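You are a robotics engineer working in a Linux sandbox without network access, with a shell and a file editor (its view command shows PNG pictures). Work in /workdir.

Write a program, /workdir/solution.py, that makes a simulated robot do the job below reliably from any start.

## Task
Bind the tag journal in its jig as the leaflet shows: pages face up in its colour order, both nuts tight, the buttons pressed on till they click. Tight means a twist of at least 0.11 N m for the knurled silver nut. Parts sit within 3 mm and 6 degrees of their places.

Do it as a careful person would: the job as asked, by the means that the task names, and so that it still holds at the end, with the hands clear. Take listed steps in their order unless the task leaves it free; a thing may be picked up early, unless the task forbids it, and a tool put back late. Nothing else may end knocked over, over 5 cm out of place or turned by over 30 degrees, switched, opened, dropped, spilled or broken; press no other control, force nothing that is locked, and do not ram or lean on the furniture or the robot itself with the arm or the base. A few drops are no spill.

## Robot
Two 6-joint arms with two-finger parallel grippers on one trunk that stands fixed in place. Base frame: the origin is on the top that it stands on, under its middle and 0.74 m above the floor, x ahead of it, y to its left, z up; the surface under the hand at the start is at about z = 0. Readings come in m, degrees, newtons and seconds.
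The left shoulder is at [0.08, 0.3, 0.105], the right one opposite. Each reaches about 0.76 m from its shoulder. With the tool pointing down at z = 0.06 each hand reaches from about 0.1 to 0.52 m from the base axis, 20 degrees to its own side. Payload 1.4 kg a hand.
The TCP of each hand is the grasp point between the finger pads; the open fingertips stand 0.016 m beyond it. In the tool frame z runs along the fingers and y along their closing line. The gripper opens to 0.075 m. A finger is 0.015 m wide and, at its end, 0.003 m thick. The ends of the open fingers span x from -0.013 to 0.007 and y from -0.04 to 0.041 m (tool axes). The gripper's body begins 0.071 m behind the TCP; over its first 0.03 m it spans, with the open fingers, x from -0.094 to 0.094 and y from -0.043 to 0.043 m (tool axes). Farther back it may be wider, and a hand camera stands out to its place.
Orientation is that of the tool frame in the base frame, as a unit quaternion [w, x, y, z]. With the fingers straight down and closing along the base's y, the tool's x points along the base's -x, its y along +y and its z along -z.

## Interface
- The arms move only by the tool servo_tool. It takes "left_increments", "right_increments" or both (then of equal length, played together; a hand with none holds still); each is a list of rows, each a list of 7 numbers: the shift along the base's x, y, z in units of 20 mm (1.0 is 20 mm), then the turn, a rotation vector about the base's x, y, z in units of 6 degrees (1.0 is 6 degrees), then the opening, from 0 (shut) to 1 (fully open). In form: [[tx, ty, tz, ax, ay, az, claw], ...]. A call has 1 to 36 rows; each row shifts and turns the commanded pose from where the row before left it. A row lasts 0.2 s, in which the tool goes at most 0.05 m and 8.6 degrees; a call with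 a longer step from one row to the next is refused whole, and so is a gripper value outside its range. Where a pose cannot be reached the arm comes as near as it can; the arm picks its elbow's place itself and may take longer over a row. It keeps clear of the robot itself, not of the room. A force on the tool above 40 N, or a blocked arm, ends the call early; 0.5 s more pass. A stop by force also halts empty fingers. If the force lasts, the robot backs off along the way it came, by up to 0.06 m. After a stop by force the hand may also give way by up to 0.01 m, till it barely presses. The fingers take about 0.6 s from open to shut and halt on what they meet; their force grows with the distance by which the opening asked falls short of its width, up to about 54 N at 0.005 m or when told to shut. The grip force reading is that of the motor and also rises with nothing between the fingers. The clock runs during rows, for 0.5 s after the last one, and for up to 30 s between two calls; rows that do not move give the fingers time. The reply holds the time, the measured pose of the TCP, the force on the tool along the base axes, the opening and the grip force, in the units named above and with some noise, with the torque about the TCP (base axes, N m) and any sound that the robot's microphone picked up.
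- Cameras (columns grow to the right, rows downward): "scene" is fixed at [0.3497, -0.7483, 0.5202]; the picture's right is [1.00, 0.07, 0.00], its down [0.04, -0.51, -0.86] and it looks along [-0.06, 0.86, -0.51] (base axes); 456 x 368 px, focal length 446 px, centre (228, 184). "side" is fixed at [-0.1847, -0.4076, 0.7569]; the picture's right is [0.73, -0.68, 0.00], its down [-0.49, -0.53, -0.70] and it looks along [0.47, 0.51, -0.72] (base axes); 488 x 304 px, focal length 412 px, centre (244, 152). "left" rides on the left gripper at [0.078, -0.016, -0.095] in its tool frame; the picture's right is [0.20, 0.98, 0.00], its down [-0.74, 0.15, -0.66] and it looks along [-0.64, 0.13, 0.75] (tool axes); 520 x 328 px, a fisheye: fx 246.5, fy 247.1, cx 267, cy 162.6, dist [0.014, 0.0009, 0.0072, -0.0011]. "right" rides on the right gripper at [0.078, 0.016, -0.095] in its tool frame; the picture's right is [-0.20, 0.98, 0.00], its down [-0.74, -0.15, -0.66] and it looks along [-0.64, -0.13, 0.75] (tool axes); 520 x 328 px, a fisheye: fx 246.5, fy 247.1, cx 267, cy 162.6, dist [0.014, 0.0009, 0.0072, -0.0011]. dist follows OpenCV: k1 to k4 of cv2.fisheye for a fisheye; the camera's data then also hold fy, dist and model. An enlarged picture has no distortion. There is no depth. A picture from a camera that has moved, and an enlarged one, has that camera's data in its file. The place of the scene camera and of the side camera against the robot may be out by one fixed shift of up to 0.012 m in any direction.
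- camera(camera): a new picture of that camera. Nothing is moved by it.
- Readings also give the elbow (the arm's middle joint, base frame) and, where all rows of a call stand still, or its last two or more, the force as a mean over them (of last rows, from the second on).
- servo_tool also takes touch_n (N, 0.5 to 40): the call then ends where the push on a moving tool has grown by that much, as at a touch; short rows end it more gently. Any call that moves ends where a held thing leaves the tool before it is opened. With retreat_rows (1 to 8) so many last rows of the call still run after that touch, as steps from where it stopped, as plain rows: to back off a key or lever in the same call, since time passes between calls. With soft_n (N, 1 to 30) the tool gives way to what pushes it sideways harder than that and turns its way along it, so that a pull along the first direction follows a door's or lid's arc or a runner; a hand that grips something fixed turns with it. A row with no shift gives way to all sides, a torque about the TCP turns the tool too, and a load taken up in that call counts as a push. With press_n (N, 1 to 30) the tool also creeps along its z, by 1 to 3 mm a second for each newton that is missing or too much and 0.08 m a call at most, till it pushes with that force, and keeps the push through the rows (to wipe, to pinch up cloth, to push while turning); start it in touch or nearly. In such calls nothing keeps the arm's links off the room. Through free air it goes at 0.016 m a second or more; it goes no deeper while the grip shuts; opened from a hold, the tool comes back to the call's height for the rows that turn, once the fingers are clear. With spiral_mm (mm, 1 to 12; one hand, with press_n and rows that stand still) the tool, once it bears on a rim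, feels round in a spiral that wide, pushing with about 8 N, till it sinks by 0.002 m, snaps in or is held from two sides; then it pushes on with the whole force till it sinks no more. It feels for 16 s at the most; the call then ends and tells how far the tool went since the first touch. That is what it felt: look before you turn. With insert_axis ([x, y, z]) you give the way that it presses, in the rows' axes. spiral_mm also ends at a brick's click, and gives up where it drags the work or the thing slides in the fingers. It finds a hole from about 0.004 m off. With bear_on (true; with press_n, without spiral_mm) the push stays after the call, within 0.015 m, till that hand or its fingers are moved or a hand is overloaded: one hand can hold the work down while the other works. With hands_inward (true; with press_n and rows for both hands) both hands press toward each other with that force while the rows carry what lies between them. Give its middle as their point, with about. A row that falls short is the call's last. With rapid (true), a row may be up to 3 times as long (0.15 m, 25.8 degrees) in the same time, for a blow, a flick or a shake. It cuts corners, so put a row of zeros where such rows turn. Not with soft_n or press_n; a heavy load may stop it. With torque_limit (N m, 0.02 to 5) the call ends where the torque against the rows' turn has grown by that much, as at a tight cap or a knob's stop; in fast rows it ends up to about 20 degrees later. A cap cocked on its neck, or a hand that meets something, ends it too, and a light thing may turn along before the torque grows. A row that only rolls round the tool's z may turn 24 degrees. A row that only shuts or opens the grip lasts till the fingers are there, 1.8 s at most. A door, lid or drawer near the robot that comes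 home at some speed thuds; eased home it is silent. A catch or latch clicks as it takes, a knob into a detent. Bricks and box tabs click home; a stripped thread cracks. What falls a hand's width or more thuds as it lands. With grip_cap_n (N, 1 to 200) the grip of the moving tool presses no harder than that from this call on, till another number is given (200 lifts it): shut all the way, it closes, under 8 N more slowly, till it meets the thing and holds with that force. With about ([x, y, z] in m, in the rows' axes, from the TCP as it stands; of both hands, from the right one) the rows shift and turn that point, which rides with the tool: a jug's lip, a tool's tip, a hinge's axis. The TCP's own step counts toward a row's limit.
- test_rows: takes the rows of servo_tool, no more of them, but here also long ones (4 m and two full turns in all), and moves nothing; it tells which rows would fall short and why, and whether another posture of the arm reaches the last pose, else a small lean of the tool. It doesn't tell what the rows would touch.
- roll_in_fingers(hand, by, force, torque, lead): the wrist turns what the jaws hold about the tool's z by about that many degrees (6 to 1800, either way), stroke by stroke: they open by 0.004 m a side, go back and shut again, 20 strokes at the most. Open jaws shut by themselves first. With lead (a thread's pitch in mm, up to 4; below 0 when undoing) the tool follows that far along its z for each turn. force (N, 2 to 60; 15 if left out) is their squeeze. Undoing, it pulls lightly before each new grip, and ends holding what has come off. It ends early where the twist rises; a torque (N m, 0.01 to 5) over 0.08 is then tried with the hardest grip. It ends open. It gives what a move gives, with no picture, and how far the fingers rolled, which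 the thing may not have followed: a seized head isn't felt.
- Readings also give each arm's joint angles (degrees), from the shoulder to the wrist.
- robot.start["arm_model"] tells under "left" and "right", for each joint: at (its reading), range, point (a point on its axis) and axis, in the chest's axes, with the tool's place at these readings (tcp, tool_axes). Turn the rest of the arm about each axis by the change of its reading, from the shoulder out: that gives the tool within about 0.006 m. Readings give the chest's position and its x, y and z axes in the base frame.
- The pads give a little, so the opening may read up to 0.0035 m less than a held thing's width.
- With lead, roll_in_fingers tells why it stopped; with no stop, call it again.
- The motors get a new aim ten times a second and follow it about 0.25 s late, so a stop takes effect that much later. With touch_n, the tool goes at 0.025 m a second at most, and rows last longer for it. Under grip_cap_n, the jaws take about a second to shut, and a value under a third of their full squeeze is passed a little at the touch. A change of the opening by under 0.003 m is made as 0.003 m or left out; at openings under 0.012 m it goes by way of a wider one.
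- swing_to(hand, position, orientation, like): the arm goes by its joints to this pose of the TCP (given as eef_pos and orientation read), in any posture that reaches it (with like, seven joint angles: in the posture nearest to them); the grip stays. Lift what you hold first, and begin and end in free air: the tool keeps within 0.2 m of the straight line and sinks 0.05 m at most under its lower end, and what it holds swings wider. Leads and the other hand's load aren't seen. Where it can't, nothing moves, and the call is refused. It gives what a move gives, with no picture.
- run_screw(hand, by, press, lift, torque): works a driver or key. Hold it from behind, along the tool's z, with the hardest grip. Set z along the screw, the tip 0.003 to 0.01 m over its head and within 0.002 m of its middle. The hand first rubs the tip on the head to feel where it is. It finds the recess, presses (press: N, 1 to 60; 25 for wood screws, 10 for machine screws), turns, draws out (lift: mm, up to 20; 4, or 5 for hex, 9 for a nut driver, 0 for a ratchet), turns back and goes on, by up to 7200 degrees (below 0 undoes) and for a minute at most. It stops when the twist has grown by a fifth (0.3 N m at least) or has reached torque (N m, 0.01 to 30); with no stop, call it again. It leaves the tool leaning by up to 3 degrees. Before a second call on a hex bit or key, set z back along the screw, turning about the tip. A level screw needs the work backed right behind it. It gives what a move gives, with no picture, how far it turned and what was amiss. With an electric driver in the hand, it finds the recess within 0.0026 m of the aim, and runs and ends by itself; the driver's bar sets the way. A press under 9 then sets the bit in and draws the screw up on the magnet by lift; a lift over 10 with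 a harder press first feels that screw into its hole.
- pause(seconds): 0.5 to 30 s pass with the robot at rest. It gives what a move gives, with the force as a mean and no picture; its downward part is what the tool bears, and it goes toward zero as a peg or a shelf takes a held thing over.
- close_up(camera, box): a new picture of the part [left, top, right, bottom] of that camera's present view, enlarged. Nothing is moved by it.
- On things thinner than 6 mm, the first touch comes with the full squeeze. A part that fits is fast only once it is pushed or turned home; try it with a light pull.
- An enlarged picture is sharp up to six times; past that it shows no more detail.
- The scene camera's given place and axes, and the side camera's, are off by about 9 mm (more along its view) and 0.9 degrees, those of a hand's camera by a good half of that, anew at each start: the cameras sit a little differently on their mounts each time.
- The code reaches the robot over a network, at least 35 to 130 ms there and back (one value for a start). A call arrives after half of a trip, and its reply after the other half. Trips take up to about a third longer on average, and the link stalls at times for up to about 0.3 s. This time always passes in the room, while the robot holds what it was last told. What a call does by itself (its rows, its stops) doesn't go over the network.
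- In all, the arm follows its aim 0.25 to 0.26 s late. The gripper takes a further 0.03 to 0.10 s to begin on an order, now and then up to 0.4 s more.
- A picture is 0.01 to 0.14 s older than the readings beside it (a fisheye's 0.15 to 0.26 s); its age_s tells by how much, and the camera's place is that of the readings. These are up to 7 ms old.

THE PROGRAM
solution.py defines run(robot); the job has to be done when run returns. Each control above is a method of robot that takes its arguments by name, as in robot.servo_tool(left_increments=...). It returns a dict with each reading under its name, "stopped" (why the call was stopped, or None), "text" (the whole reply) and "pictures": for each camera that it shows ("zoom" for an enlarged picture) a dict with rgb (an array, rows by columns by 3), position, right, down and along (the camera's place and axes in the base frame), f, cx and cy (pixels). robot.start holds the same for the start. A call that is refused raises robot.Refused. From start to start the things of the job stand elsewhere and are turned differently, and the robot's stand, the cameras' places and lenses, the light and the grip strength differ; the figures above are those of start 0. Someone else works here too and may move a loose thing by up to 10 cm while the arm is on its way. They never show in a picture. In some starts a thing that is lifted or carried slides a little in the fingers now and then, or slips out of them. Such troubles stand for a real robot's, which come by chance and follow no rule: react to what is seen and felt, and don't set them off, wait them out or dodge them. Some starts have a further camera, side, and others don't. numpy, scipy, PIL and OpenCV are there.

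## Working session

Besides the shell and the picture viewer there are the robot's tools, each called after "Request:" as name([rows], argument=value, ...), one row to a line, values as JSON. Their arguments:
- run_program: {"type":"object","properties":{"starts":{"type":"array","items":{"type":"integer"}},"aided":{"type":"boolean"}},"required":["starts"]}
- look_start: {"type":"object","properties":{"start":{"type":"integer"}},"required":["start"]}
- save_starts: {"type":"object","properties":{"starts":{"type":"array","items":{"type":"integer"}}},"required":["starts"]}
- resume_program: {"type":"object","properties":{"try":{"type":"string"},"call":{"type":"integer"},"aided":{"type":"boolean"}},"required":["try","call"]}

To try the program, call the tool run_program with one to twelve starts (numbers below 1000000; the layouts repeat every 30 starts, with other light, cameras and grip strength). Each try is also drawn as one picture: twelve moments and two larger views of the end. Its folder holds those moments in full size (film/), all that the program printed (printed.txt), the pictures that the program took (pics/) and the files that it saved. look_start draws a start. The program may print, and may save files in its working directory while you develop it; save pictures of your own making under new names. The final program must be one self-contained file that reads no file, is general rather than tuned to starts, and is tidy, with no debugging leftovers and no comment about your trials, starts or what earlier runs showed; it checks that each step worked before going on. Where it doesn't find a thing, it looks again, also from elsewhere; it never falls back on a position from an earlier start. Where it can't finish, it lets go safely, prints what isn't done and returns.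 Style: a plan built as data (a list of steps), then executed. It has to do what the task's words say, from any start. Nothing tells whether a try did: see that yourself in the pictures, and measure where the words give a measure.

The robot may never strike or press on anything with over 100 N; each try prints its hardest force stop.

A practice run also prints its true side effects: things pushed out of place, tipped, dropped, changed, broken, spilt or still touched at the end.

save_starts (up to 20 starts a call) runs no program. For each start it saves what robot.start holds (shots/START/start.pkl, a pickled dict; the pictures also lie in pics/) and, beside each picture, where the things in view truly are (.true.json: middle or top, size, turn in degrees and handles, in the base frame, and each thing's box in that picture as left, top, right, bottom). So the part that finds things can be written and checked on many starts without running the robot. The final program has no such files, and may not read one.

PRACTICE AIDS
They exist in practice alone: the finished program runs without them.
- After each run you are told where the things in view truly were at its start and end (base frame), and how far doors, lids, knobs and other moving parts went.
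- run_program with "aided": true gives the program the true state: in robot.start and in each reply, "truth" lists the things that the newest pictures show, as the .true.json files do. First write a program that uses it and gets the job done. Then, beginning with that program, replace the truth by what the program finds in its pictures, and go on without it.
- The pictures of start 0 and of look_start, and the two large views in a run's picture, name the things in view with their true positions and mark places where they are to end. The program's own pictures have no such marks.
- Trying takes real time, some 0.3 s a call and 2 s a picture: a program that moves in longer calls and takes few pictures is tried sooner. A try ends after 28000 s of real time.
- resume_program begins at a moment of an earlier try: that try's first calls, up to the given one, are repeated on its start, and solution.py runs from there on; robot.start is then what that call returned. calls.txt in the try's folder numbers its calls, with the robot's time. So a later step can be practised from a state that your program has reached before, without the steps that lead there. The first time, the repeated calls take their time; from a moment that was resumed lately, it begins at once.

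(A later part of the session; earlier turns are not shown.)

```bash
cd /workdir && cat src/a_core.py src/b_shapes.py
```

```text
import itertools
from collections import namedtuple
from functools import cached_property

import cv2
import numpy as np
from scipy import fft, ndimage
from scipy.linalg import block_diag
from scipy.spatial import ConvexHull
from scipy.spatial.transform import Rotation

MM = 0.001
DEG = np.pi / 180
EX, EY, EZ = np.eye(3)


class Trouble(Exception):
    """A step did not work out."""


# ---------------------------------------------------------------- poses (4 x 4 matrices)

def unit(v):
    return v / np.linalg.norm(v, axis=-1, keepdims=True)


def turn(vector):
    return cv2.Rodrigues(np.asarray(vector, float))[0]


def turn_vector(rotation):
    return Rotation.from_matrix(rotation).as_rotvec()


def pose(position=(0, 0, 0), rotation=np.eye(3)):
    T = np.eye(4)
    T[:3, :3], T[:3, 3] = rotation, position
    return T


def flat_pose(x, y, z, yaw):
    return pose((x, y, z), turn(EZ * yaw))


def inverse(T):
    return pose(-T[:3, :3].T @ T[:3, 3], T[:3, :3].T)


def apply(T, points):
    return np.asarray(points) @ T[:3, :3].T + T[:3, 3]


def shifted(T, shift):
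    return pose(T[:3, 3] + shift, T[:3, :3])


def nudged(T, step):
    """T, shifted by step[:3] and turned about its own origin by step[3:] (outer axes)."""
    return pose(T[:3, 3] + step[:3], turn(step[3:]) @ T[:3, :3])


def between(A, B):
    """The step with which nudged() takes A to B."""
    return np.r_[B[:3, 3] - A[:3, 3], turn_vector(B[:3, :3] @ A[:3, :3].T)]


def yaw_of(T):
    return np.arctan2(T[1, 0], T[0, 0])


def wrapped(angle):
    return (angle + np.pi) % (2 * np.pi) - np.pi


def hand_down(heading, lean=0.0, side_lean=0.0):
    """Tool axes with the fingers down, the camera's side towards heading, the wrist leant that way."""
    return turn(EZ * heading) @ turn(EX * side_lean) @ turn(EY * lean) @ np.diag([1.0, -1.0, -1.0])


# ---------------------------------------------------------------- pictures

class Picture:
    """One picture with its lens. Points are given in the camera's own frame."""

    def __init__(self, data):
        self.rgb = np.asarray(data["rgb"])
        self.size = np.array(self.rgb.shape[1::-1])
        self.focal = np.array([data["f"], data.get("fy", data["f"])], float)
        self.centre = np.array([data["cx"], data["cy"]], float) - 0.5
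        self.dist = np.asarray(data["dist"], float) if data.get("model") == "fisheye" else None
        axes = np.column_stack([data["right"], data["down"], data["along"]])
        self.read = pose(data["position"], Rotation.from_matrix(axes).as_matrix())

    @cached_property
    def toned(self):
        return toned(self.rgb)

    @cached_property
    def field(self):
        return edge_field(self.toned)

    def _bent(self, angle):
        return angle * np.polyval(np.r_[self.dist[::-1], 1.0], angle ** 2)

    def project(self, points):
        xy, z = points[..., :2], points[..., 2:]
        if self.dist is None:
            return xy / np.maximum(z, 1e-4) * self.focal + self.centre
        radius = np.maximum(np.linalg.norm(xy, axis=-1, keepdims=True), 1e-9)
        return xy / radius * self._bent(np.minimum(np.arctan2(radius, z), 1.9)) * self.focal + self.centre

    def rays(self, pixels):
        xy = (np.asarray(pixels, float) - self.centre) / self.focal
        if self.dist is None:
            return unit(np.concatenate([xy, np.ones_like(xy[..., :1])], -1))
        bent = np.maximum(np.linalg.norm(xy, axis=-1, keepdims=True), 1e-9)
        table = np.linspace(0, 1.9, 400)
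        angle = np.interp(bent, self._bent(table), table)
        return np.concatenate([xy / bent * np.sin(angle), np.cos(angle)], -1)

    def shows(self, pixels, margin=2):
        inside = np.all((pixels >= margin) & (pixels <= self.size - 1 - margin), axis=-1)
        if self.dist is not None:
            inside &= np.linalg.norm((pixels - self.centre) / self.focal, axis=-1) < 1.05
        return inside


# ---------------------------------------------------------------- one arm's links

class Chain:
    """Forward and inverse kinematics, from the robot's own arm model."""

    def __init__(self, model, chest):
        self.used = [i for i, axis in enumerate(model["axis"]) if np.any(axis)]
        self.at = np.array(model["at"])[self.used] * DEG
        self.limits = np.array(model["range"])[self.used] * DEG
        self.points = np.array(model["point"])[self.used] + chest
        self.axes = unit(np.array(model["axis"], float)[self.used])
        axes = Rotation.from_matrix(np.array(model["tool_axes"]).T).as_matrix()
        self.tool = pose(np.array(model["tcp"]) + chest, axes)
        self.limits[2, 0] = self.joints_for(shifted(self.tool, EX))[2] + 8 * DEG

    def forward(self, joints):
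        """The tool's pose, its step (as in nudged) for each joint's turn, and the joints' loads."""
        T, axes, points = np.eye(4), np.zeros((6, 3)), np.zeros((6, 3))
        for i, (angle, axis, point) in enumerate(zip(joints - self.at, self.axes, self.points)):
            axes[i], points[i] = T[:3, :3] @ axis, apply(T, point)
            rotation = turn(axis * angle)
            T = T @ pose(point - rotation @ point, rotation)
        T = T @ self.tool
        weights = ((2, points[2], 12), (3, points[3], 9), (6, (points[5] + T[:3, 3]) / 2, 9))
        loads = sum((np.cross(place - points, -EZ * newtons) * axes).sum(1) * (np.arange(6) < link)
                    for link, place, newtons in weights)
        return T, np.hstack([np.cross(axes, T[:3, 3] - points), axes]).T, loads

    def joints_for(self, T):
        """Joint angles, elbow up, that bring the tool to T; beyond its length the arm is straight."""
        base, shoulder, elbow, wrist, knuckle, spindle = self.points
        hub = spindle + self.axes[5] * ((knuckle - spindle) @ self.axes[5])
        move = T @ inverse(self.tool)
        side = self.axes[1]
        ahead = np.cross(side, EZ)

        def angle(axis, a, b):
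            return np.arctan2(axis @ np.cross(a, b), a @ b - (a @ axis) * (b @ axis))

        q0 = angle(self.axes[0], ahead, apply(move, hub) - base)
        back = turn(-self.axes[0] * q0)
        goal, rotation = base + back @ (apply(move, hub) - base), back @ move[:3, :3]
        spin = rotation @ self.axes[5]
        pitch = angle(side, self.axes[5], spin)
        pitched = turn(side * pitch)
        q4 = angle(self.axes[4], self.axes[5], pitched.T @ spin)
        q5 = angle(self.axes[5], side, turn(-self.axes[4] * q4) @ pitched.T @ rotation @ side)
        span = goal - pitched @ (hub - wrist) - shoulder
        upper, fore = elbow - shoulder, wrist - elbow
        a, b = np.linalg.norm(upper), np.linalg.norm(fore)
        cosine = (span @ span - a * a - b * b) / (2 * a * b)
        q2 = np.arccos(np.clip(cosine, -1, 1)) - angle(side, upper, fore)
        q1 = angle(side, upper + turn(side * q2) @ fore, span)
        return self.at + np.array([q0, q1, q2, pitch - q1 - q2, q4, q5])

    def slack(self, T):
        """How far the joint nearest to its end is from it at the pose T (below 0: out of reach)."""
        joints = self.joints_for(T)
        return min((joints - self.limits[:, 0]).min(), (self.limits[:, 1] - joints).min())


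# ---------------------------------------------------------------- shapes of the kit's parts

def box_outline(back, front, half_width):
    return [(front, -half_width), (front, half_width), (back, half_width), (back, -half_width)]


def ring(x, y, radius, count=24):
    angles = np.arange(count) * 2 * np.pi / count
    return np.c_[x + radius * np.cos(angles), y + radius * np.sin(angles)]


def line_edges(a, b, drop=0.0, sure=True, spacing=2.5):
    """Edge samples from a to b (mm). A row: point, direction, height of the wall below, surely seen."""
    a, b = np.array(a, float), np.array(b, float)
    length = np.linalg.norm(b - a)
    end = min(1.5 / length, 0.25)
    parts = np.linspace(end, 1 - end, max(3, int(length / spacing)))
    return np.array([[*(a + (b - a) * t) * MM, *unit(b - a), drop * MM, sure] for t in parts])


def ring_edges(x, y, z, radius, drop=0.0, sure=True, sense=1):
    return np.array([[u * MM, v * MM, z * MM, sense * (y - v) / radius, sense * (u - x) / radius, 0, drop * MM, sure]
                     for u, v in ring(x, y, radius, int(10 + 3 * radius))])


class Shape:
    """Convex solids and the edges that they show. Built in mm, used in m."""

    def __init__(self, symmetry):
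        self.symmetry = symmetry
        self.samples = np.zeros((0, 8))
        self.corners = np.zeros((0, 3))
        self.hulls, self.rods = [], []

    def edged(self, samples):
        self.samples = np.vstack([self.samples, samples])
        return self

    def solid(self, corners):
        corners = np.array(corners, float) * MM
        self.corners = np.vstack([self.corners, corners])
        self.hulls.append(np.unique(ConvexHull(corners).equations.round(7), axis=0))
        return self

    def slab(self, outline, low, high, foot=True):
        for a, b in zip(outline, outline[1:] + outline[:1]):
            self.edged(line_edges((*a, high), (*b, high), high - low))
            if foot:
                self.edged(line_edges((*a, low), (*b, low), low - high, sure=False, spacing=5))
        return self.solid([(x, y, z) for x, y in outline for z in (low, high)])

    def rod(self, x, y, radius, low, high, sure=True):
        self.rods.append((x, y, radius, low, high, sure))
        return self.solid([(u, v, z) for u, v in ring(x, y, radius, 16) for z in (low, high)])

    def pierced(self, thickness):
        for y in (-POST_Y, POST_Y):
            self.edged(ring_edges(0, y, thickness, HOLE_RADIUS, thickness, sense=-1))
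        return self

    @property
    def middle(self):
        return (self.corners.min(0) + self.corners.max(0)) / 2

    def edges(self, eye):
        """The samples that can be seen from the eye, with the outlines of round solids."""
        samples = [self.samples]
        for x, y, radius, low, high, sure in self.rods:
            aside = unit(np.cross(EZ, eye / MM - (x, y, 0)) + 1e-9)[:2] * radius
            samples.append(line_edges((*((x, y) + aside), low), (*((x, y) + aside), high), 0, sure, 1.5))
            samples.append(line_edges((*((x, y) - aside), high), (*((x, y) - aside), low), 0, sure, 1.5))
        samples = np.vstack(samples)
        return samples[~self.hides(samples[:, :3], eye, -0.15 * MM)]

    def hides(self, points, eye, margin):
        """Which points have one of the solids, grown by the margin, between them and the eye."""
        hidden = np.zeros(len(points), bool)
        for planes in self.hulls:
            outside = points @ planes[:, :3].T + planes[:, 3] - margin
            rate = (eye - points) @ planes[:, :3].T + 1e-12
            crossing = -outside / rate
            enters = np.where(rate < 0, crossing, 0).max(1)
            hidden |= np.maximum(enters, 0) < np.where(rate > 0, crossing, 1).min(1).clip(max=1)
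        return hidden


# Flat parts have their origin under the middle between the holes, with x away from the tag's tip.
POST_Y, POST_RADIUS, POST_HEIGHT, HOLE_RADIUS = 18, 2.5, 50, 2.9
STUD_X = {"teal button": -56, "cream button": -92.8}
STRIP = box_outline(-8, 8, 28)


def tag_outline(margin=0.0):
    half = [(9 + margin, 28 + margin), (-104 - 0.4 * margin, 28 + margin), (-116 - margin, 16 + 0.4 * margin)]
    return half + [(x, -y) for x, y in half[::-1]]


def tag_shape(thickness):
    return Shape(1).slab(tag_outline(), 0, thickness).pierced(thickness)


def cover_shape():
    shape = tag_shape(4)
    for x in STUD_X.values():
        shape.rod(x, 0, 2, 4, 8, sure=False)
    return shape


def jig_shape(stack=0.0):
    """The jig, with its origin on the back cover, and a pile of that height (mm) on it."""
    shape = Shape(1).slab(box_outline(-130, 23, 42), -3, 0)
    for y in (-POST_Y, POST_Y):
        shape.rod(0, y, POST_RADIUS, stack + 1, POST_HEIGHT - 2).edged(ring_edges(0, y, POST_HEIGHT, 1.3))
    if stack:
        return shape.solid([(x, y, z) for x, y in tag_outline(1) for z in (0, stack)])
    return shape.slab(tag_outline(0.3), -0.1, 0, foot=False)


def nut_shape():
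    shape = Shape(0).rod(0, 0, 7.95, 0.5, 10.5, sure=False)
    for face, rim in ((0, 0.5), (11, 10.5)):
        shape.edged(ring_edges(0, 0, face, 7.45)).edged(ring_edges(0, 0, rim, 7.95, sure=False))
        shape.edged(ring_edges(0, 0, face, 2.78, sense=-1))
    return shape.solid([(x, y, z) for x, y in ring(0, 0, 7.45, 16) for z in (0, 11)])


def button_shape(radius):
    face = radius - 1
    shape = Shape(0).rod(0, 0, radius, 0, 9, sure=False).edged(ring_edges(0, 0, 10, 0.25 * face))
    for z, size in ((0, radius), (9, radius), (10, face)):
        shape.edged(ring_edges(0, 0, z, size, sure=False))
    for x, y in ring(0, 0, 0.6 * face, 12):
        shape.edged(ring_edges(x, y, 10, 0.14 * face)[::2])
    return shape.solid([(x, y, z) for x, y in ring(0, 0, face, 16) for z in (0, 10)])


def fingers_shape(opening):
    """Both fingers in the tool frame; the samples are their outline as the hand's camera sees it."""
    shape = Shape(1)
    for sense in (-1, 1):
        def at(x, out, z):
            return x, sense * (opening / MM / 2 + out), z
        knee = [at(7, 0.5, -11.4), at(7, 7.7, -11.4), at(-28.9, 0.9, -11.4), at(-28.9, 3, -11.4)]
        shape.solid(knee + [at(x, out, 16) for x in (7, -4.8) for out in (0, 2.8)])
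        shape.solid(knee + [at(7, 6, -75), at(7, 35, -75), at(-85, 2.9, -75), at(-85, 20, -75)])
        outline = [at(7.2, 19.1, -39.3), knee[1], at(7, 2.8, 16), at(7, 0.1, 16), at(-4.8, 0, 16), at(-37.8, 1.2, -21.5)]
        for a, b in zip(outline[::sense], outline[::sense][1:]):
            shape.edged(line_edges(a, b, spacing=2))
    return shape.solid([(x, y, z) for x in (-94, 12) for y in (-60, 60) for z in (-71, -140)])


def patch(xs, ys, z):
    return np.array([(x, y, z) for x in np.linspace(*xs, 9) for y in np.linspace(*ys, 9)]) * MM


def band(radius, z):
    return np.array([(x, y, z) for x, y in ring(0, 0, radius)]) * MM


# face: points at which a part shows its own colour
Kind = namedtuple("Kind", "shape height width face")
PAGE = Kind(tag_shape(2.5).slab(box_outline(-103.5, -65.5, 21), 2.5, 5, foot=False), 2.5 * MM, 56 * MM,
            patch((-60, -8), (-24, 24), 2.5))
COVER = Kind(cover_shape(), 4 * MM, 56 * MM, patch((-100, -8), (-24, 24), 4))
SPACER = Kind(Shape(2).slab(STRIP, 0, 3).pierced(3), 3 * MM, 56 * MM, patch((-5, 5), (-12, 12), 3))
BAR = Kind(Shape(2).slab(STRIP, 0, 4).pierced(4), 4 * MM, 56 * MM, patch((-5, 5), (-12, 12), 4))
NUT = Kind(nut_shape(), 11 * MM, 16 * MM, band(5, 11))
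SMALL_BUTTON = Kind(button_shape(9), 10 * MM, 18 * MM, band(7, 10))
LARGE_BUTTON = Kind(button_shape(15), 10 * MM, 30 * MM, band(12.3, 10))
JIG = Kind(jig_shape(), 0.0, 84 * MM, patch((-100, -8), (-24, 24), 0))

TABLE_TOP, BOARD_TOP, JIG_TOP, STAND_TOP = 0.0, 9 * MM, 13 * MM, 17 * MM

# looks: ranges of hue (degrees), saturation and brightness, any of which is taken for the part's colour
Part = namedtuple("Part", "kind count looks")
ANY_HUE, ANY = (0, 360), (0, 1)
PARTS = {
    "jig": Part(JIG, 1, [(ANY_HUE, (0, 0.5), (0, 0.55))]),
    "black page": Part(PAGE, 1, [(ANY_HUE, (0, 0.42), (0, 0.45))]),
    "pink page": Part(PAGE, 1, [((290, 344), (0.2, 1), (0.4, 1))]),
    "cream page": Part(PAGE, 1, [(ANY_HUE, (0, 0.16), (0.5, 1)), ((10, 50), (0, 0.36), (0.5, 1))]),
    "teal page": Part(PAGE, 1, [((160, 205), (0.5, 1), (0.2, 1))]),
    "yellow page": Part(PAGE, 1, [((40, 75), (0.45, 1), (0.35, 1))]),
    "purple page": Part(PAGE, 1, [((245, 288), (0.45, 1), (0.15, 1))]),
    "red cover": Part(COVER, 1, [((346, 375), (0.5, 1), (0.25, 1))]),
    "spacer": Part(SPACER, 6, [((15, 44), (0.22, 0.66), (0.25, 1))]),
    "brass bar": Part(BAR, 1, [((33, 65), (0.69, 1), (0.2, 1)), (ANY_HUE, (0, 0.12), (0.7, 1))]),
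    "nut": Part(NUT, 2, [(ANY_HUE, (0, 0.4), (0.15, 1))]),
    "teal button": Part(SMALL_BUTTON, 1, [((150, 215), ANY, (0.2, 1)), (ANY_HUE, (0, 0.15), (0.6, 1))]),
    "cream button": Part(LARGE_BUTTON, 1, [(ANY_HUE, (0, 0.4), (0.5, 1))]),
}


def looks_like(name, rgb):
    hue, saturation, brightness = cv2.cvtColor(np.float32([[rgb]]) / 255, cv2.COLOR_RGB2HSV)[0, 0]
    return any((hue - h[0]) % 360 <= h[1] - h[0] and s[0] <= saturation <= s[1] and v[0] <= brightness <= v[1]
               for h, s, v in PARTS[name].looks)
```

```bash
cd /workdir && cat src/c_vision.py src/d_belief.py src/e_arm.py
```

```text
# ---------------------------------------------------------------- fitting shapes to pictures

def sampled(image, pixels):
    """The image's values at any array of pixel positions."""
    flat = np.clip(pixels, -9, 9999).astype(np.float32).reshape(-1, pixels.shape[-2], 2)
    return cv2.remap(image, flat, None, cv2.INTER_LINEAR).reshape(pixels.shape[:-1] + image.shape[2:])


def toned(rgb):
    """A smoothed picture in which dark edges count about as much as bright ones."""
    return cv2.GaussianBlur(20 * np.sqrt(rgb.astype(np.float32) + 15), (0, 0), 0.8)


def edge_field(image, faint=5.0):
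    """For each pixel the edge's strength (0 to 1) as a vector of twice its angle."""
    gx, gy = cv2.Sobel(image, -1, 1, 0, scale=1 / 8), cv2.Sobel(image, -1, 0, 1, scale=1 / 8)
    xx, yy, xy = (gx * gx).sum(2), (gy * gy).sum(2), (gx * gy).sum(2)
    return np.dstack([xx - yy, 2 * xy]) / (xx + yy + faint ** 2)[..., None]


def doubled(normals):
    return np.stack([normals[..., 0] ** 2 - normals[..., 1] ** 2, 2 * normals[..., 0] * normals[..., 1]], -1)


def spread(shift, angle):
    """A pose's covariance from its standard deviations (one or three each)."""
    return np.diag(np.r_[np.broadcast_to(shift, 3), np.broadcast_to(angle, 3)] ** 2)


def carried(offset):
    """Turns a pose's step into the step of a frame fixed to it at that offset (outer axes)."""
    matrix = np.eye(6)
    matrix[:3, 3:] = np.cross(offset, np.eye(3))
    return matrix


def rotated(rotation):
    return np.kron(np.eye(2), rotation)


Sighting = namedtuple("Sighting", "pose information pull quality share")


class View:
    """A picture with the place of its camera and the solids that may stand in the way."""

    def __init__(self, picture, camera, blockers):
        self.picture, self.camera, self.blockers = picture, camera, blockers
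        self.eye = camera[:3, 3]

    def project(self, points):
        return self.picture.project(apply(inverse(self.camera), points))

    def sees(self, points):
        clear = self.picture.shows(self.project(points), 3)
        for shape, T in self.blockers:
            clear &= ~shape.hides(apply(inverse(T), points), apply(inverse(T), self.eye), 0.7 * MM)
        return clear

    def colour(self, points):
        points = points[self.sees(points)]
        return np.median(sampled(self.picture.rgb, self.project(points)), axis=0) if len(points) > 3 else None

    def _trace(self, samples, T):
        """Pixels and normals of the samples, and how the pixels move with a step of the pose."""
        points = apply(T, samples[:, :3])
        pixels = self.project(points)
        slope = np.stack([self.project(points + axis * 1e-5) - pixels for axis in np.eye(3)], -1) / 1e-5
        along = unit(np.einsum("nij,nj->ni", slope, samples[:, 3:6] @ T[:3, :3].T) + 1e-9)
        motion = np.concatenate([slope, np.cross((points - T[:3, 3])[:, None], slope)], -1)
        return pixels, np.c_[-along[:, 1], along[:, 0]], motion

    def _visible(self, shape, T):
        samples = shape.edges(apply(inverse(T), self.eye))
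        clear = self.sees(apply(T, samples[:, :3]))
        return samples[clear], samples[clear, 7].sum() / max(samples[:, 7].sum(), 1)

    def _search(self, samples, T, covariance):
        """The best pose on a grid along the three ways in which the doubt moves the edges most."""
        samples = samples[::1 + len(samples) // 130]
        pixels, normals, motion = self._trace(samples, T)
        root = np.linalg.cholesky(covariance + 1e-14 * np.eye(6))
        across = np.einsum("ni,nij->nj", normals, motion) @ root
        _, sizes, ways = np.linalg.svd(across / np.sqrt(len(across)), full_matrices=False)
        pitch = max(1.0, sizes[0] / 10, np.prod(sizes[:2]) ** (1 / 2) / 8, np.prod(sizes[:3]) ** (1 / 3) / 3.2)
        counts = (3 * sizes[:3] / pitch).astype(int)
        grid = np.array(list(itertools.product(*[range(-n, n + 1) for n in counts]))) * pitch / sizes[:3]
        grid = grid[np.linalg.norm(grid, axis=1) < 3.3]
        shifts = np.einsum("nij,kj->kni", motion, grid @ ways[:3] @ root.T)
        field = cv2.GaussianBlur(self.picture.field, (0, 0), pitch)
        weights = doubled(normals) * (0.4 + 0.6 * samples[:, 7:])
        scores = (sampled(field, pixels + shifts) * weights).sum((1, 2)) * (1 - 0.015 * (grid ** 2).sum(1))
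        return nudged(T, grid[scores.argmax()] @ ways[:3] @ root.T), min(8.0, max(1.5 * pitch, 1.5 * sizes[3], 2.0))

    def _nearest_edges(self, pixels, normals, reach):
        """Offset, strength (0 to 1) and sign of the likeliest edge along each normal."""
        offsets = np.arange(-int(2.5 * reach + 2), int(2.5 * reach + 2) + 0.1, 0.5)
        line = pixels[:, None] + normals[:, None] * offsets[:, None]
        along = np.c_[normals[:, 1], -normals[:, 0]][:, None]
        lanes = np.array([sampled(self.picture.toned, line + along * k) for k in (-1, 0, 1)])
        change = (lanes[:, :, 2:] - lanes[:, :, :-2]).mean(0)
        size = np.linalg.norm(change, axis=2)
        skew = np.linalg.norm(lanes[2] - lanes[0], axis=2)[:, 2:-2] / 2
        before, here, after, offsets = size[:, :-2], size[:, 1:-1], size[:, 2:], offsets[2:-2]
        faint = np.maximum(4.0, 0.3 * size.max(1, keepdims=True))
        strength = ((here >= before) & (here > after)) * here ** 2 / (here ** 2 + faint ** 2 + 6 * skew ** 2)
        best = np.arange(len(pixels)), (strength * np.exp(-0.5 * (offsets / reach) ** 2)).argmax(1)
        fine = 0.25 * (before - after)[best] / np.minimum((before - 2 * here + after)[best], -1e-6)
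        return offsets[best[1]] + np.clip(fine, -0.5, 0.5), strength[best], np.tanh(change[:, 1:-1][best].sum(1) / 30)

    def fit(self, shape, start, covariance):
        """Lays the shape's edges on the picture's, near the start pose. None if too little is in view."""
        samples, share = self._visible(shape, start)
        if samples[:, 7].sum() < 12:
            return None
        T, reach = self._search(samples, start, covariance)
        prior = np.linalg.inv(covariance + 1e-14 * np.eye(6))
        for stage in (0, 0, 1, 1, 2, 2, 3, 3, 3):
            if stage != 2:
                samples, share = self._visible(shape, T)
            if samples[:, 7].sum() < 12:
                return None
            pixels, normals, motion = self._trace(samples, T)
            scale = np.median(np.linalg.norm(motion[:, :, :3], axis=(1, 2))) * MM / np.sqrt(2)
            close = max(0.9, 0.25 * scale)
            width = close * max(reach / close, 1) ** (1 - stage / 3)
            offsets, strength, sign = self._nearest_edges(pixels, normals, width)
            slopes = np.einsum("ni,nij->nj", normals, motion)
            facing = (np.cross(samples[:, 3:6], EZ) * (apply(inverse(T), self.eye) - samples[:, :3])).sum(1) > 0
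            wall = np.abs(slopes[:, :3] @ T[:3, 2] * samples[:, 6]) * facing
            blur = np.hypot(0.7 * width, 0.6 * wall * (wall < 4))
            weights = strength * (0.3 + 0.7 * samples[:, 7]) / (1 + (offsets / blur) ** 2) ** 2 / (1.5 * blur) ** 2
            system = np.c_[slopes, sign, np.ones(len(sign))]
            normal = system.T @ (system * weights[:, None]) + np.diag([0] * 6 + [0.3 ** -2, (0.15 * close) ** -2])
            biases = np.c_[np.eye(6), -normal[:6, 6:] @ np.linalg.inv(normal[6:, 6:])]
            information, pull = biases @ normal[:, :6], biases @ system.T @ (weights * offsets)
            boost = (width / close) ** 2
            step = np.linalg.solve(boost * information + prior, boost * pull - prior @ between(start, T))
            T = nudged(T, step)
        matched = (np.abs(offsets) < 1.7 * blur) * np.minimum(strength / 0.5, 1)
        return Sighting(T, information, pull - information @ step, np.average(matched, weights=samples[:, 7]), share)

    def from_above(self, height, half=0.32):
        """The edge field of the picture as it falls on a level plane, in 2 mm cells, and their corner."""
        corner = self.eye[:2] + 0.08 * unit(self.camera[:2, 2]) - half
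        steps = (np.arange(int(2 * half / MM)) - 0.5) * MM
        points = np.dstack(np.meshgrid(corner[0] + steps, corner[1] + steps, [height]))
        field = edge_field(sampled(self.picture.toned, self.project(points)))
        coarse = points[2::4, 2::4]
        clear = self.sees(coarse.reshape(-1, 3)).reshape(coarse.shape[:2]).astype(np.float32)
        field = cv2.resize(field, None, fx=0.5, fy=0.5, interpolation=cv2.INTER_AREA)
        return field * cv2.erode(cv2.resize(clear, field.shape[:2]), np.ones((3, 3)))[..., None], corner

    def flat_candidates(self, kind, level):
        """Level poses at which the picture has edges like those of the kind's top, the best first."""
        field, corner = self.from_above(level + kind.height)
        spectrum = fft.fft2(cv2.GaussianBlur(field, (0, 0), 0.9).view(np.complex64)[..., 0])
        samples = kind.shape.samples[kind.shape.samples[:, 7] > 0]
        middle = kind.shape.middle * (1, 1, 0)
        best, yaws = np.zeros(spectrum.shape), np.zeros(spectrum.shape)
        for yaw in np.arange(0, 360 / kind.shape.symmetry, 5 * kind.shape.symmetry) * DEG:
            rotation = turn(EZ * yaw)
            cells = np.round((samples[:, :3] - middle) @ rotation.T / (2 * MM)).astype(int)
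            stencil = np.zeros(spectrum.shape, np.complex64)
            np.add.at(stencil, (cells[:, 1], cells[:, 0]), -doubled(samples[:, 3:6] @ rotation.T) @ (1, 1j))
            score = fft.ifft2(spectrum * fft.fft2(stencil).conj()).real / len(samples)
            yaws[score > best], best = yaw, np.maximum(best, score)
        return [flat_pose(*(corner + 2 * MM * np.array([column, row])), level, yaws[row, column]) @ pose(-middle)
                for row, column in peaks(best, 9, 0.14)[:12]]

    def small_candidates(self, height):
        """Places with edges in all directions within a small patch, the most marked first."""
        field, corner = self.from_above(height)
        strength = np.linalg.norm(field, axis=2)
        mixed = (cv2.GaussianBlur(strength ** 2, (0, 0), 3)
                 - np.linalg.norm(cv2.GaussianBlur(field * strength[..., None], (0, 0), 3), axis=2))
        return [np.r_[corner + 2 * MM * np.array([column, row]), height] for row, column in peaks(mixed, 11, 0.3)]


def peaks(scores, apart, least):
    found = np.argwhere((scores == ndimage.maximum_filter(scores, apart)) & (scores > least))
    return sorted(map(tuple, found), key=lambda cell: -scores[cell])


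# ---------------------------------------------------------------- what is known, and how well

class Belief:
    """One Kalman filter over the errors of both arms' geometry and of all things' poses.

    Each owner has a block of the state and a method correct(step). A linear function of the
    state is given as its slopes: a list of (owner, matrix).
    """

    def __init__(self):
        self.covariance = np.zeros((0, 0))
        self.blocks = {}

    def renew(self, owner, covariance, kept=0.0):
        """Keeps only that share of the owner's error, and adds a fresh one."""
        if owner not in self.blocks:
            self.blocks[owner] = len(self.covariance) + np.arange(len(covariance))
            self.covariance = np.pad(self.covariance, (0, len(covariance)))
        block = self.blocks[owner]
        self.covariance[:, block] *= kept
        self.covariance.T[:, block] *= kept
        self.covariance[np.ix_(block, block)] += covariance

    def recast(self, owner, slopes):
        """The owner's error is from now on this function of the state."""
        change = np.eye(len(self.covariance))
        change[self.blocks[owner]] = self._matrix(slopes)
        self.covariance = change @ self.covariance @ change.T

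    def drop(self, owner):
        block = self.blocks.pop(owner)
        self.covariance = np.delete(np.delete(self.covariance, block, 0), block, 1)
        self.blocks = {other: rows - len(block) * (rows > block[0]) for other, rows in self.blocks.items()}

    def _matrix(self, slopes):
        matrix = np.zeros((len(slopes[0][1]), len(self.covariance)))
        for owner, slope in slopes:
            matrix[:, self.blocks[owner]] += slope
        return matrix

    def doubt(self, slopes):
        matrix = self._matrix(slopes)
        return matrix @ self.covariance @ matrix.T

    def surprise(self, slopes, residual, noise):
        return residual @ np.linalg.solve(self.doubt(slopes) + noise, residual)

    def learn(self, slopes, residual, noise):
        matrix = self._matrix(slopes)
        gain = np.linalg.solve(self.doubt(slopes) + noise, matrix @ self.covariance).T
        rest = np.eye(len(gain)) - gain @ matrix
        self.covariance = rest @ self.covariance @ rest.T + gain @ noise @ gain.T
        for owner, block in self.blocks.items():
            owner.correct(gain[block] @ residual)


def through(matrix, slopes):
    return [(owner, matrix @ slope) for owner, slope in slopes]


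class Geometry:
    """Where an arm's tool and camera truly are, given the pose that its motors report."""

    OFFSET, PLAY, SAG, FOOT, MOUNT = (slice(6 * i, 6 * i + 6) for i in range(5))
    PLAY_SIZE = np.array([0.05, 0.07, 0.08, 0.12, 0.12, 0.12]) * DEG

    def __init__(self, chain, belief, read, camera):
        self.chain, self.belief = chain, belief
        self.offset, self.play = np.zeros(6), np.zeros(6)
        self.sag = np.array([0, 0.04, 0.1, 0.45, 0.3, 0]) * DEG
        self.foot = pose(chain.points[0])
        self.drawn_mount = self.mount = inverse(read) @ camera
        self.read, self.joints = read, chain.joints_for(read)
        lens = rotated(self.mount[:3, :3])
        belief.renew(self, block_diag(
            np.diag(np.array([0.7, 0.7, 1, 1.6, 1.8, 1.8]) * DEG) ** 2,
            np.diag(self.PLAY_SIZE) ** 2,
            np.diag(np.array([0, 0.1, 0.2, 0.4, 0.4, 0]) * DEG) ** 2,
            spread(4 * MM, 0.7 * DEG),
            lens @ spread(np.array([3.5, 3.5, 7]) * MM, 0.4 * DEG) @ lens.T))

    def correct(self, step):
        self.offset += step[self.OFFSET]
        self.play += step[self.PLAY]
        self.sag += step[self.SAG]
        self.foot = nudged(self.foot, step[self.FOOT])
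        self.mount = nudged(self.mount, step[self.MOUNT])

    def follow(self, read):
        """Takes a new reading. The farther the joints have gone, the less is known of their play."""
        joints = self.chain.joints_for(read)
        kept = np.ones(30)
        kept[self.PLAY] = np.exp(-np.linalg.norm(joints - self.joints) / (25 * DEG))
        self.play *= kept[self.PLAY]
        self.belief.renew(self, np.diag((1 - kept ** 2) * np.tile(self.PLAY_SIZE, 5) ** 2), kept)
        self.read, self.joints = read, joints

    def _true(self, joints):
        loads = self.chain.forward(joints)[2]
        T, slopes, _ = self.chain.forward(joints + self.offset + self.play + self.sag * loads)
        T = self.foot @ shifted(T, -self.chain.points[0])
        return T, np.hstack([slopes, slopes, slopes * loads, carried(T[:3, 3] - self.foot[:3, 3]), np.zeros((6, 6))])

    @property
    def tool(self):
        return self._true(self.joints)[0]

    @property
    def camera(self):
        return self.tool @ self.mount

    def slopes(self, place):
        """Of the pose of something that the tool carries at this place."""
        tool, matrix = self._true(self.joints)
        return [(self, carried(place - tool[:3, 3]) @ matrix)]

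    def camera_slopes(self, place):
        """Of the pose of something that is fixed to the camera at this place."""
        tool, matrix = self.tool, np.zeros((6, 30))
        matrix[:, self.MOUNT] = carried(place - (tool @ self.mount)[:3, 3]) @ rotated(tool[:3, :3])
        return self.slopes(place) + [(self, matrix)]

    def reading_for(self, goal):
        """The pose that the motors report when the tool truly is at the goal."""
        read = goal
        for _ in range(3):
            read = nudged(read, between(self._true(self.chain.joints_for(read))[0], goal))
        return read


# ---------------------------------------------------------------- one arm

FULL_OPENING, FINGERTIP = 75 * MM, 16 * MM
TRAVEL_HEIGHT = 108 * MM
ROW_UNITS = np.array([20 * MM] * 3 + [6 * DEG] * 3)
FAST, SLOW, CREEP = 28 * MM, 6 * MM, 1.5 * MM    # way per row


def line(a, b, spacing, turning=7 * DEG):
    """Evenly spaced poses after a, up to b."""
    step = between(a, b)
    count = int(np.ceil(max(np.linalg.norm(step[:3]) / spacing, np.linalg.norm(step[3:]) / turning, 1)))
    return [nudged(a, step * k / count) for k in range(1, count + 1)]


def raised(T, height):
    return shifted(T, EZ * height)


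def aloft(T):
    return raised(T, max(0.0, TRAVEL_HEIGHT - T[2, 3]))


class Arm:
    """One arm with its gripper and camera. Goals are true poses of the tool."""

    def __init__(self, robot, side, belief):
        self.robot, self.side, self.sense = robot, side, 1 if side == "left" else -1
        self.chain = Chain(robot.start["arm_model"][side], np.array(robot.start["chest position"]))
        self.lens = Picture(robot.start["pictures"][side])
        self.reply, self.claw, self.held = robot.start, 1.0, None
        self.aim, self.drift = self._reported(), np.zeros(6)
        self.geometry = Geometry(self.chain, belief, self.aim, self.lens.read)

    def reading(self, name):
        return self.reply[f"{self.side}_{name}"]

    @property
    def tool(self):
        return self.geometry.tool

    def _reported(self):
        return pose(self.reading("eef_pos"), Rotation.from_quat(np.roll(self.reading("orientation"), -1)).as_matrix())

    def picture(self, box=None):
        """A new picture from the hand's camera, or of a box in its view."""
        reply = self.robot.close_up(camera=self.side, box=box) if box else self.robot.camera(camera=self.side)
        picture = Picture(reply["pictures"]["zoom" if box else self.side])
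        self.geometry.follow(picture.read @ inverse(self.geometry.drawn_mount))
        self.drift = between(self._reported(), self.geometry.read)
        return picture

    def _servo(self, path, **options):
        """Commands these poses, one a row. Tells whether nothing ended that early."""
        for first in range(0, len(path), 36):
            part = [self.aim] + path[first:first + 36]
            rows = [(between(a, b) / ROW_UNITS).tolist() + [self.claw] for a, b in zip(part, part[1:])]
            self.reply = self.robot.servo_tool(**{f"{self.side}_increments": rows}, **options)
            self.geometry.follow(nudged(self._reported(), self.drift))
            if self.reply["stopped"] or "out of reach" in self.reply["text"]:
                self.aim = self.geometry.read
                return False
            self.aim = part[-1]
        return True

    def slack(self, goal):
        return self.chain.slack(self.geometry.reading_for(goal))

    def _eased(self, read):
        """The pose, leant as little as is needed to keep the joints off their ends."""
        axis = unit(np.cross(EZ, read[:3, 3] - self.chain.points[0]))
        leant = (nudged(read, np.r_[0, 0, 0, axis * angle * DEG]) for angle in sorted(range(-50, 51, 2), key=abs))
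        return next((T for T in leant if self.chain.slack(T) > 2 * DEG), read)

    def glide(self, goal, speed=SLOW, **options):
        """Goes straight to the goal."""
        path = line(self.aim, self.geometry.reading_for(goal), speed)
        return self._servo(path + path[-1:], **options)

    def close_in(self, goal, speed=CREEP, **options):
        """Goes a short way to the goal, making up for what the arm now lags behind its command."""
        path = line(self.aim, nudged(self.aim, between(self.geometry.read, self.geometry.reading_for(goal))), speed)
        return self._servo(path + path[-1:], **options)

    def travel(self, goal):
        """Goes up, across above everything, and down to the goal or the nearest lean that reaches it."""
        for _ in range(3):
            up, over, end = (self.geometry.reading_for(T) for T in (aloft(self.tool), aloft(goal), goal))
            start, finish = (self.chain.joints_for(self._eased(T)) for T in (up, over))
            across = [self.chain.forward(joints)[0]
                      for joints in np.linspace(start, finish, 2 + int(np.abs(finish - start).max() / (6 * DEG)))]
            across = [raised(T, max(0.0, min(up[2, 3], over[2, 3]) - T[2, 3])) for T in across]
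            path = [self.aim]
            for T in line(self.aim, up, FAST / 2) + across + [over] + line(over, end, FAST / 2) + [end] * 2:
                path += line(path[-1], self._eased(T), FAST)
            if self._servo(path[1:]):
                if np.all(np.abs(between(self.aim, self.geometry.read)) < np.repeat([3 * MM, 2 * DEG], 3)):
                    return
                self.aim = self.geometry.read
        raise Trouble(f"the {self.side} arm did not get where it was to go")

    def open(self, width=FULL_OPENING):
        self.claw = float(min(width / FULL_OPENING, 1.0))
        self._servo([self.aim] * 3)

    def grip(self, force):
        self.claw = 0.0
        self._servo([self.aim] * 5, grip_cap_n=force)
```

```bash
cd /workdir && cat src/f_bench.py src/g_job.py
```

```text
# ---------------------------------------------------------------- the things on the bench

class Thing:
    """A part that has been seen. Its pose is kept in the tool's frame while an arm holds it."""

    def __init__(self, name, shape, local, holder=None):
        self.name, self.shape, self.local, self.holder = name, shape, local, holder
        self.levelled = self.fitted = False

    def correct(self, step):
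        self.local = nudged(self.local, step)

    @property
    def kind(self):
        return PARTS[self.name].kind

    @property
    def loose(self):
        return not (self.holder or self.fitted)

    @property
    def pose(self):
        return self.holder.tool @ self.local if self.holder else self.local

    @property
    def middle(self):
        return apply(self.pose, self.shape.middle)

    @property
    def corners(self):
        return apply(self.pose, self.shape.corners)

    def slopes(self):
        if not self.holder:
            return [(self, np.eye(6))]
        return self.holder.geometry.slopes(self.pose[:3, 3]) + [(self, rotated(self.holder.tool[:3, :3]))]

    def gap(self, points):
        """How far the points are from the thing's outline, seen from above it."""
        flat, corners = apply(inverse(self.pose), points)[..., :2], self.shape.corners[:, :2]
        return np.linalg.norm(flat - flat.clip(corners.min(0), corners.max(0)), axis=-1)


# Places from which an arm looks round: x, y to its own side, heading of the camera's side, lean.
FIRST_LOOKS = [(0.30, 0.24, 90, 0), (0.30, 0.11, 90, 0), (0.27, -0.01, 90, 10), (0.17, 0.13, 170, 0),
               (0.30, 0.37, 90, 0)]
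FURTHER_LOOKS = [(0.30, 0.40, 180, 0), (0.28, 0.43, 270, 0), (0.26, 0.55, 270, 0), (0.40, 0.45, 180, 0),
                 (0.42, 0.28, 150, 0), (0.40, 0.10, 120, 0), (0.24, 0.22, 180, 0), (0.20, 0.02, 150, 0),
                 (0.10, 0.10, 120, 0), (0.16, 0.50, 240, 0), (0.36, 0.58, 210, 0)]


class Bench:
    """Finds the parts and keeps track of them."""

    def __init__(self, robot):
        self.belief = Belief()
        self.arms = [Arm(robot, side, self.belief) for side in ("left", "right")]
        self.things, self.dead_ends, self.fingers = [], [], {}
        for arm in self.arms:
            self.fingers[arm] = Thing("fingers", fingers_shape(FULL_OPENING), np.eye(4), arm)
            self.belief.renew(self.fingers[arm], spread(0.2 * MM, 0.3 * DEG))

    @property
    def jig(self):
        return next(thing for thing in self.things if thing.name == "jig")

    def missing(self):
        return [name for name, part in PARTS.items() if sum(t.name == name for t in self.things) < part.count]

    def make_way_for(self, arm):
        other = self.arms[arm is self.arms[0]]
        if other.tool[1, 3] * other.sense < 0.42:
            other.travel(pose((0.27, 0.46 * other.sense, 0.125), hand_down(120 * DEG * other.sense)))

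    # -------- measuring

    def view(self, arm, picture, subject=None):
        blockers = [(t.shape, t.pose) for t in self.things if t is not subject and (t is arm.held or t.name == "jig")]
        return View(picture, arm.geometry.camera, [(fingers_shape(arm.reading("opening")), arm.tool)] + blockers)

    def zoom(self, arm, points, margin=8):
        """An enlarged picture of the part of the camera's view in which the points lie."""
        pixels = arm.lens.project(apply(inverse(arm.geometry.camera), points)).clip(20, arm.lens.size - 20)
        middle, half = (pixels.min(0) + pixels.max(0)) / 2, np.maximum(np.ptp(pixels, axis=0) / 2 + margin, 36)
        return arm.picture(np.clip([middle - half, middle + half], 0, arm.lens.size).astype(int).ravel().tolist())

    def observe(self, arm, picture, thing, least=0.7, share=0.35):
        """Learns from the thing's edges in the picture. Tells if it is in its place; None: out of view."""
        place = thing.pose[:3, 3]
        slopes = thing.slopes() + through(-np.eye(6), arm.geometry.camera_slopes(place))
        sight = place - arm.geometry.camera[:3, 3]
        pixel = np.linalg.norm(sight) / picture.focal[0]
        floor = spread(0.06 * MM + 0.25 * pixel, 0.1 * DEG)
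        floor[:3, :3] += np.outer(sight, sight) * (0.001 + 0.25 * pixel / np.ptp(thing.shape.corners[:, 1])) ** 2
        sighting = self.view(arm, picture, thing).fit(thing.shape, thing.pose, 2 * (self.belief.doubt(slopes) + floor))
        if sighting is None or sighting.share < share:
            return None
        sizes, ways = np.linalg.eigh(sighting.information)
        root = (ways * np.sqrt(sizes.clip(1e-3))).T
        residual = root @ between(thing.pose, sighting.pose) + np.linalg.solve(root.T, sighting.pull)
        evidence = through(root, slopes), residual, np.eye(6) + root @ floor @ root.T
        if sighting.quality < least or self.belief.surprise(*evidence) > 50:
            return False
        self.belief.learn(*evidence)
        if thing.loose and not thing.levelled:
            self._level(thing)
        return True

    def _level(self, thing):
        """Takes the thing to lie flat on one of the bench's levels, once only one of them suits it."""
        slopes, noise = [(thing, np.eye(6)[2:5])], spread(0.4 * MM, 0.15 * DEG)[2:5, 2:5]
        levels = [JIG_TOP] if thing.name == "jig" else [TABLE_TOP, BOARD_TOP, STAND_TOP]
        residuals = [np.r_[level - thing.pose[2, 3], np.cross(thing.pose[:3, 2], EZ)[:2]] for level in levels]
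        surprises = np.array([self.belief.surprise(slopes, residual, noise) for residual in residuals])
        if surprises.min() < 12 and np.sum(surprises < surprises.min() + 12) == 1:
            self.belief.learn(slopes, residuals[surprises.argmin()], noise)
            thing.levelled = True

    def unsettle(self, thing, shift, angle):
        """Allows for the thing having moved by about that much."""
        self.belief.renew(thing, spread(shift, angle), kept=1.0)
        thing.levelled = False

    def look(self, arm):
        """A wide picture, from which all that lies near is measured again."""
        picture = arm.picture()
        if arm.claw == 1:
            self.observe(arm, picture, self.fingers[arm], least=0.8)
        for thing in self.things:
            if thing.loose and thing.shape.symmetry and np.linalg.norm(thing.middle - picture.read[:3, 3]) < 0.33:
                self.observe(arm, picture, thing, least=0.8, share=0.6)
        return picture

    def check(self, arm, thing):
        """Looks closely at a thing and tells whether it is there; follows it if it has moved a little."""
        picture = self.zoom(arm, thing.corners, margin=14)
        for shift, angle in ((0.1, 0.2), (1.5, 4), (4, 10)):
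            self.belief.renew(thing, spread(shift * MM, angle * DEG), kept=1.0)
            if self.observe(arm, picture, thing, least=0.62, share=0.15):
                return True
            thing.levelled = False
        return False

    def hand_over(self, thing, holder):
        """From now on the thing goes with that arm's tool, or, with None, stays where it is."""
        T, slopes = thing.pose, thing.slopes()
        if thing.holder:
            thing.holder.held = None
        if holder:
            holder.held = thing
            slopes = through(rotated(holder.tool[:3, :3].T),
                             slopes + through(-np.eye(6), holder.geometry.slopes(T[:3, 3])))
        thing.holder, thing.local, thing.levelled = holder, inverse(holder.tool) @ T if holder else T, False
        self.belief.recast(thing, slopes)

    def forget(self, thing):
        self.hand_over(thing, None)
        self.things.remove(thing)
        self.belief.drop(thing)

    # -------- searching

    def _taken(self, place, margin):
        return any(thing.gap(place) < margin for thing in self.things if not thing.holder)

    def _identify(self, arm, guesses, covariance):
        """Enlarges a spot, and notes the missing part that one of the guessed (kind, pose) turns out to be."""
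        picture = self.zoom(arm, np.vstack([apply(T, kind.shape.corners) for kind, T in guesses]))
        view, found = self.view(arm, picture), []
        for kind, T in guesses:
            sighting = view.fit(kind.shape, T, covariance)
            if sighting and sighting.share > 0.55 and sighting.quality > 0.76:
                colour = view.colour(apply(sighting.pose, kind.face))
                found += [(sighting.quality, name, sighting.pose) for name in self.missing()
                          if PARTS[name].kind is kind and colour is not None and looks_like(name, colour)]
        if not found:
            return False
        _, name, T = max(found, key=lambda entry: entry[0])
        thing = Thing(name, PARTS[name].kind.shape, T)
        self.things.append(thing)
        self.belief.renew(thing, covariance / 4)
        self.belief.recast(thing, thing.slopes() + arm.geometry.camera_slopes(T[:3, 3]))
        self.observe(arm, picture, thing)
        return True

    def _seek_flat(self, arm, picture, kinds):
        covariance = spread(np.array([3, 3, 7]) * MM, np.array([2, 2, 3]) * DEG)
        view, hints = self.view(arm, picture), []
        for T in view.flat_candidates(kinds[0], JIG_TOP):
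            middle = apply(T, kinds[0].shape.middle)
            if np.linalg.norm(middle - view.eye) < 0.35 and not self._taken(middle, 5 * MM):
                hints += [view.fit(kind.shape, T, covariance) for kind in kinds]
        hints = sorted((h for h in hints if h and h.share > 0.6 and h.quality > 0.7), key=lambda h: -h.quality)
        for hint in hints[:8]:
            T = arm.geometry.camera @ inverse(view.camera) @ hint.pose
            if not self._taken(apply(T, kinds[0].shape.middle), 5 * MM):
                self._identify(arm, [(kind, T) for kind in kinds], covariance)

    def _seek_small(self, arm, picture, kinds):
        view = self.view(arm, picture)
        spots = [spot for spot in view.small_candidates(BOARD_TOP + 3 * MM)
                 if np.linalg.norm(spot - view.eye) < 0.3 and not self._taken(spot, 4 * MM)
                 and sum(np.linalg.norm(spot - tried) < 12 * MM for tried in self.dead_ends) < 3]
        for spot in spots[:5]:
            covariance = spread(3 * MM, np.array([6, 6, 3]) * DEG)
            covariance[:3, :3] += np.outer(spot - view.eye, spot - view.eye) * 0.03 ** 2
            guesses = [(kind, flat_pose(*(spot - kind.shape.middle), yaw * DEG))
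                       for kind in kinds for yaw in ((0,) if kind is NUT else (0, 10, 20))]
            if not self._taken(spot, 4 * MM) and not self._identify(arm, guesses, covariance):
                self.dead_ends.append(spot)

    def seek(self, arm):
        """Looks for all that is missing from where the arm is."""
        picture = self.look(arm)
        for method, family in ((self._seek_flat, [JIG]), (self._seek_flat, [PAGE]), (self._seek_flat, [COVER]),
                               (self._seek_flat, [SPACER, BAR]), (self._seek_small, [NUT, SMALL_BUTTON, LARGE_BUTTON])):
            kinds = [kind for kind in family if any(PARTS[name].kind is kind for name in self.missing())]
            if kinds:
                method(arm, picture, kinds)

    def seek_from(self, arm, x, y, heading, lean):
        self.make_way_for(arm)
        arm.travel(pose((x, y * arm.sense, 0.12), hand_down(heading * DEG * arm.sense, lean * DEG)))
        self.seek(arm)

    def survey(self):
        for arm in self.arms:
            for place in FIRST_LOOKS:
                self.seek_from(arm, *place)
        for arm, place in itertools.product(self.arms[::-1], FURTHER_LOOKS):
            if self.missing():
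                self.seek_from(arm, *place)

    def find(self, name, wide=False):
        """A loose part of that name, searched for if none is known."""
        places = itertools.product(self.arms, FIRST_LOOKS + FURTHER_LOOKS)
        while True:
            known = [thing for thing in self.things if thing.name == name and thing.loose]
            if known:
                return max(known, key=lambda thing: (inverse(self.jig.pose) @ thing.pose)[0, 3])
            arm, place = next(places, (None, None))
            if arm is None:
                raise Trouble(f"the {name} is nowhere to be seen")
            self.seek_from(arm, *place)


# ---------------------------------------------------------------- the job

def tip_depth(rotation):
    """How far the lowest corner of the fingertips lies below the TCP."""
    return -min((rotation @ (x * MM, 0, FINGERTIP))[2] for x in (-4.8, 7))


class Binder:
    """Carries out the steps of the plan."""

    def __init__(self, robot):
        self.bench = Bench(robot)
        self.stack = 0.0

    def survey(self):
        self.bench.survey()

    def _plate_grasp(self, thing):
        """The arm, the tool's pose on the plate and the plate's seat in the jig that are easiest to reach."""
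        below = 2 * MM if thing.pose[2, 3] > STAND_TOP - 3 * MM else -0.3 * MM
        options = []
        for arm, heading, lean, offset, half_turns in itertools.product(
                self.bench.arms, (0, 180), range(-15, 36, 5), (0, 12, 25) if thing.shape.symmetry == 1 else (0,),
                range(thing.shape.symmetry)):
            options.append((abs(lean) + offset + 15 * half_turns + heading / 60, arm, heading, lean, offset, half_turns))
        for _, arm, heading, lean, offset, half_turns in sorted(options, key=lambda option: option[0]):
            rotation = hand_down(heading * DEG, lean * DEG)
            pad = rotation @ (MM, 0, FINGERTIP - 3 * MM)
            grasp = pose((-offset * MM - pad[0], 0, tip_depth(rotation) - below - abs(lean) * 0.05 * MM * (below > 0)), rotation)
            seat = flat_pose(0, 0, self.stack, np.pi * half_turns)
            over = raised(self.bench.jig.pose @ seat, POST_HEIGHT * MM - self.stack + 10 * MM)
            places = [thing.pose, raised(thing.pose, 30 * MM), self.bench.jig.pose @ seat, over]
            if all(arm.chain.slack(T @ grasp) > 0 for T in places) and all(arm.slack(T @ grasp) > 4 * DEG for T in places):
                return arm, grasp, seat
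        raise Trouble(f"no arm can bring the {thing.name} to the jig")

    def _take(self, arm, thing, grasp, force):
        bench = self.bench
        bench.make_way_for(arm)
        arm.open(thing.kind.width + 18 * MM)
        arm.travel(raised(thing.pose @ grasp, 55 * MM))
        bench.look(arm)
        if not bench.check(arm, thing):
            return False
        arm.glide(raised(thing.pose @ grasp, 14 * MM))
        if not bench.check(arm, thing):
            return False
        arm.close_in(thing.pose @ grasp)
        if not bench.check(arm, thing):
            return False
        arm.close_in(thing.pose @ grasp)
        say('before grip', mmdeg(between(thing.pose @ grasp, arm.tool)))
        arm.grip(force)
        bench.hand_over(thing, arm)
        bench.unsettle(thing, 1 * MM, 2 * DEG)
        arm.glide(raised(arm.tool, 28 * MM))
        return bench.check(arm, thing)

    def _sight_posts(self, arm):
        jig = self.bench.jig
        self.bench.belief.renew(arm.held, spread(0.2 * MM, 0.3 * DEG), kept=1.0)
        points = apply(jig.pose, np.array([(x, y, z) for x in (-20, 23) for y in (-42, 42) for z in (0, POST_HEIGHT)]) * MM)
        picture = self.bench.zoom(arm, np.vstack([points, apply(arm.held.pose, SPACER.shape.corners)]))
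        return self.bench.observe(arm, picture, arm.held, share=0.1), self.bench.observe(arm, picture, jig, share=0.05)

    def thread_plate(self, name):
        bench, jig = self.bench, self.bench.jig
        thing = bench.find(name)
        arm, grasp, seat = self._plate_grasp(thing)
        say('PLATE', name, arm.side, grasp[:3, 3] / MM, grasp[:3, 2] * 57)
        if not self._take(arm, thing, grasp, 25):
            raise Trouble("take")

        def goal(height, back=0.0):
            return jig.pose @ pose((-back, 0, height - self.stack)) @ seat @ inverse(thing.local)

        def rel(tag):
            say('REL', tag, mmdeg(between(pose((0, 0, -self.stack)) @ seat, inverse(jig.pose) @ thing.pose)))

        tips = POST_HEIGHT * MM
        arm.travel(goal(tips + 12 * MM, 30 * MM))
        self._sight_posts(arm); rel('back')
        arm.glide(goal(tips + 10 * MM)); rel('pre')
        self._sight_posts(arm); rel('over')
        for height in (6, 3, -5):
            arm.close_in(goal(tips + height * MM), CREEP / 2); rel('pre')
            self._sight_posts(arm); rel(height)
        arm.close_in(goal(self.stack + 3.5 * MM + max(0, tip_depth(grasp[:3, :3]) - grasp[2, 3] - 2 * MM)), 3 * MM); rel('low')
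        self._sight_posts(arm); rel('low')
        arm.open(66 * MM)
        bench.hand_over(thing, None)
        thing.local, thing.fitted = jig.pose @ seat, True
        bench.unsettle(thing, 1 * MM, 1 * DEG)
        arm.glide(raised(arm.tool, 25 * MM))
        say('CHECK', bench.check(arm, thing)); rel('end')
        self.stack += thing.kind.height
        jig.shape = jig_shape(self.stack / MM)


PAGE_ORDER = ["black", "pink", "cream", "teal", "yellow", "purple"]
PLAN = ([(Binder.survey,)]
        + [(Binder.thread_plate, name) for colour in PAGE_ORDER for name in (f"{colour} page", "spacer")]
        + [(Binder.thread_plate, "red cover"), (Binder.thread_plate, "brass bar")])
```

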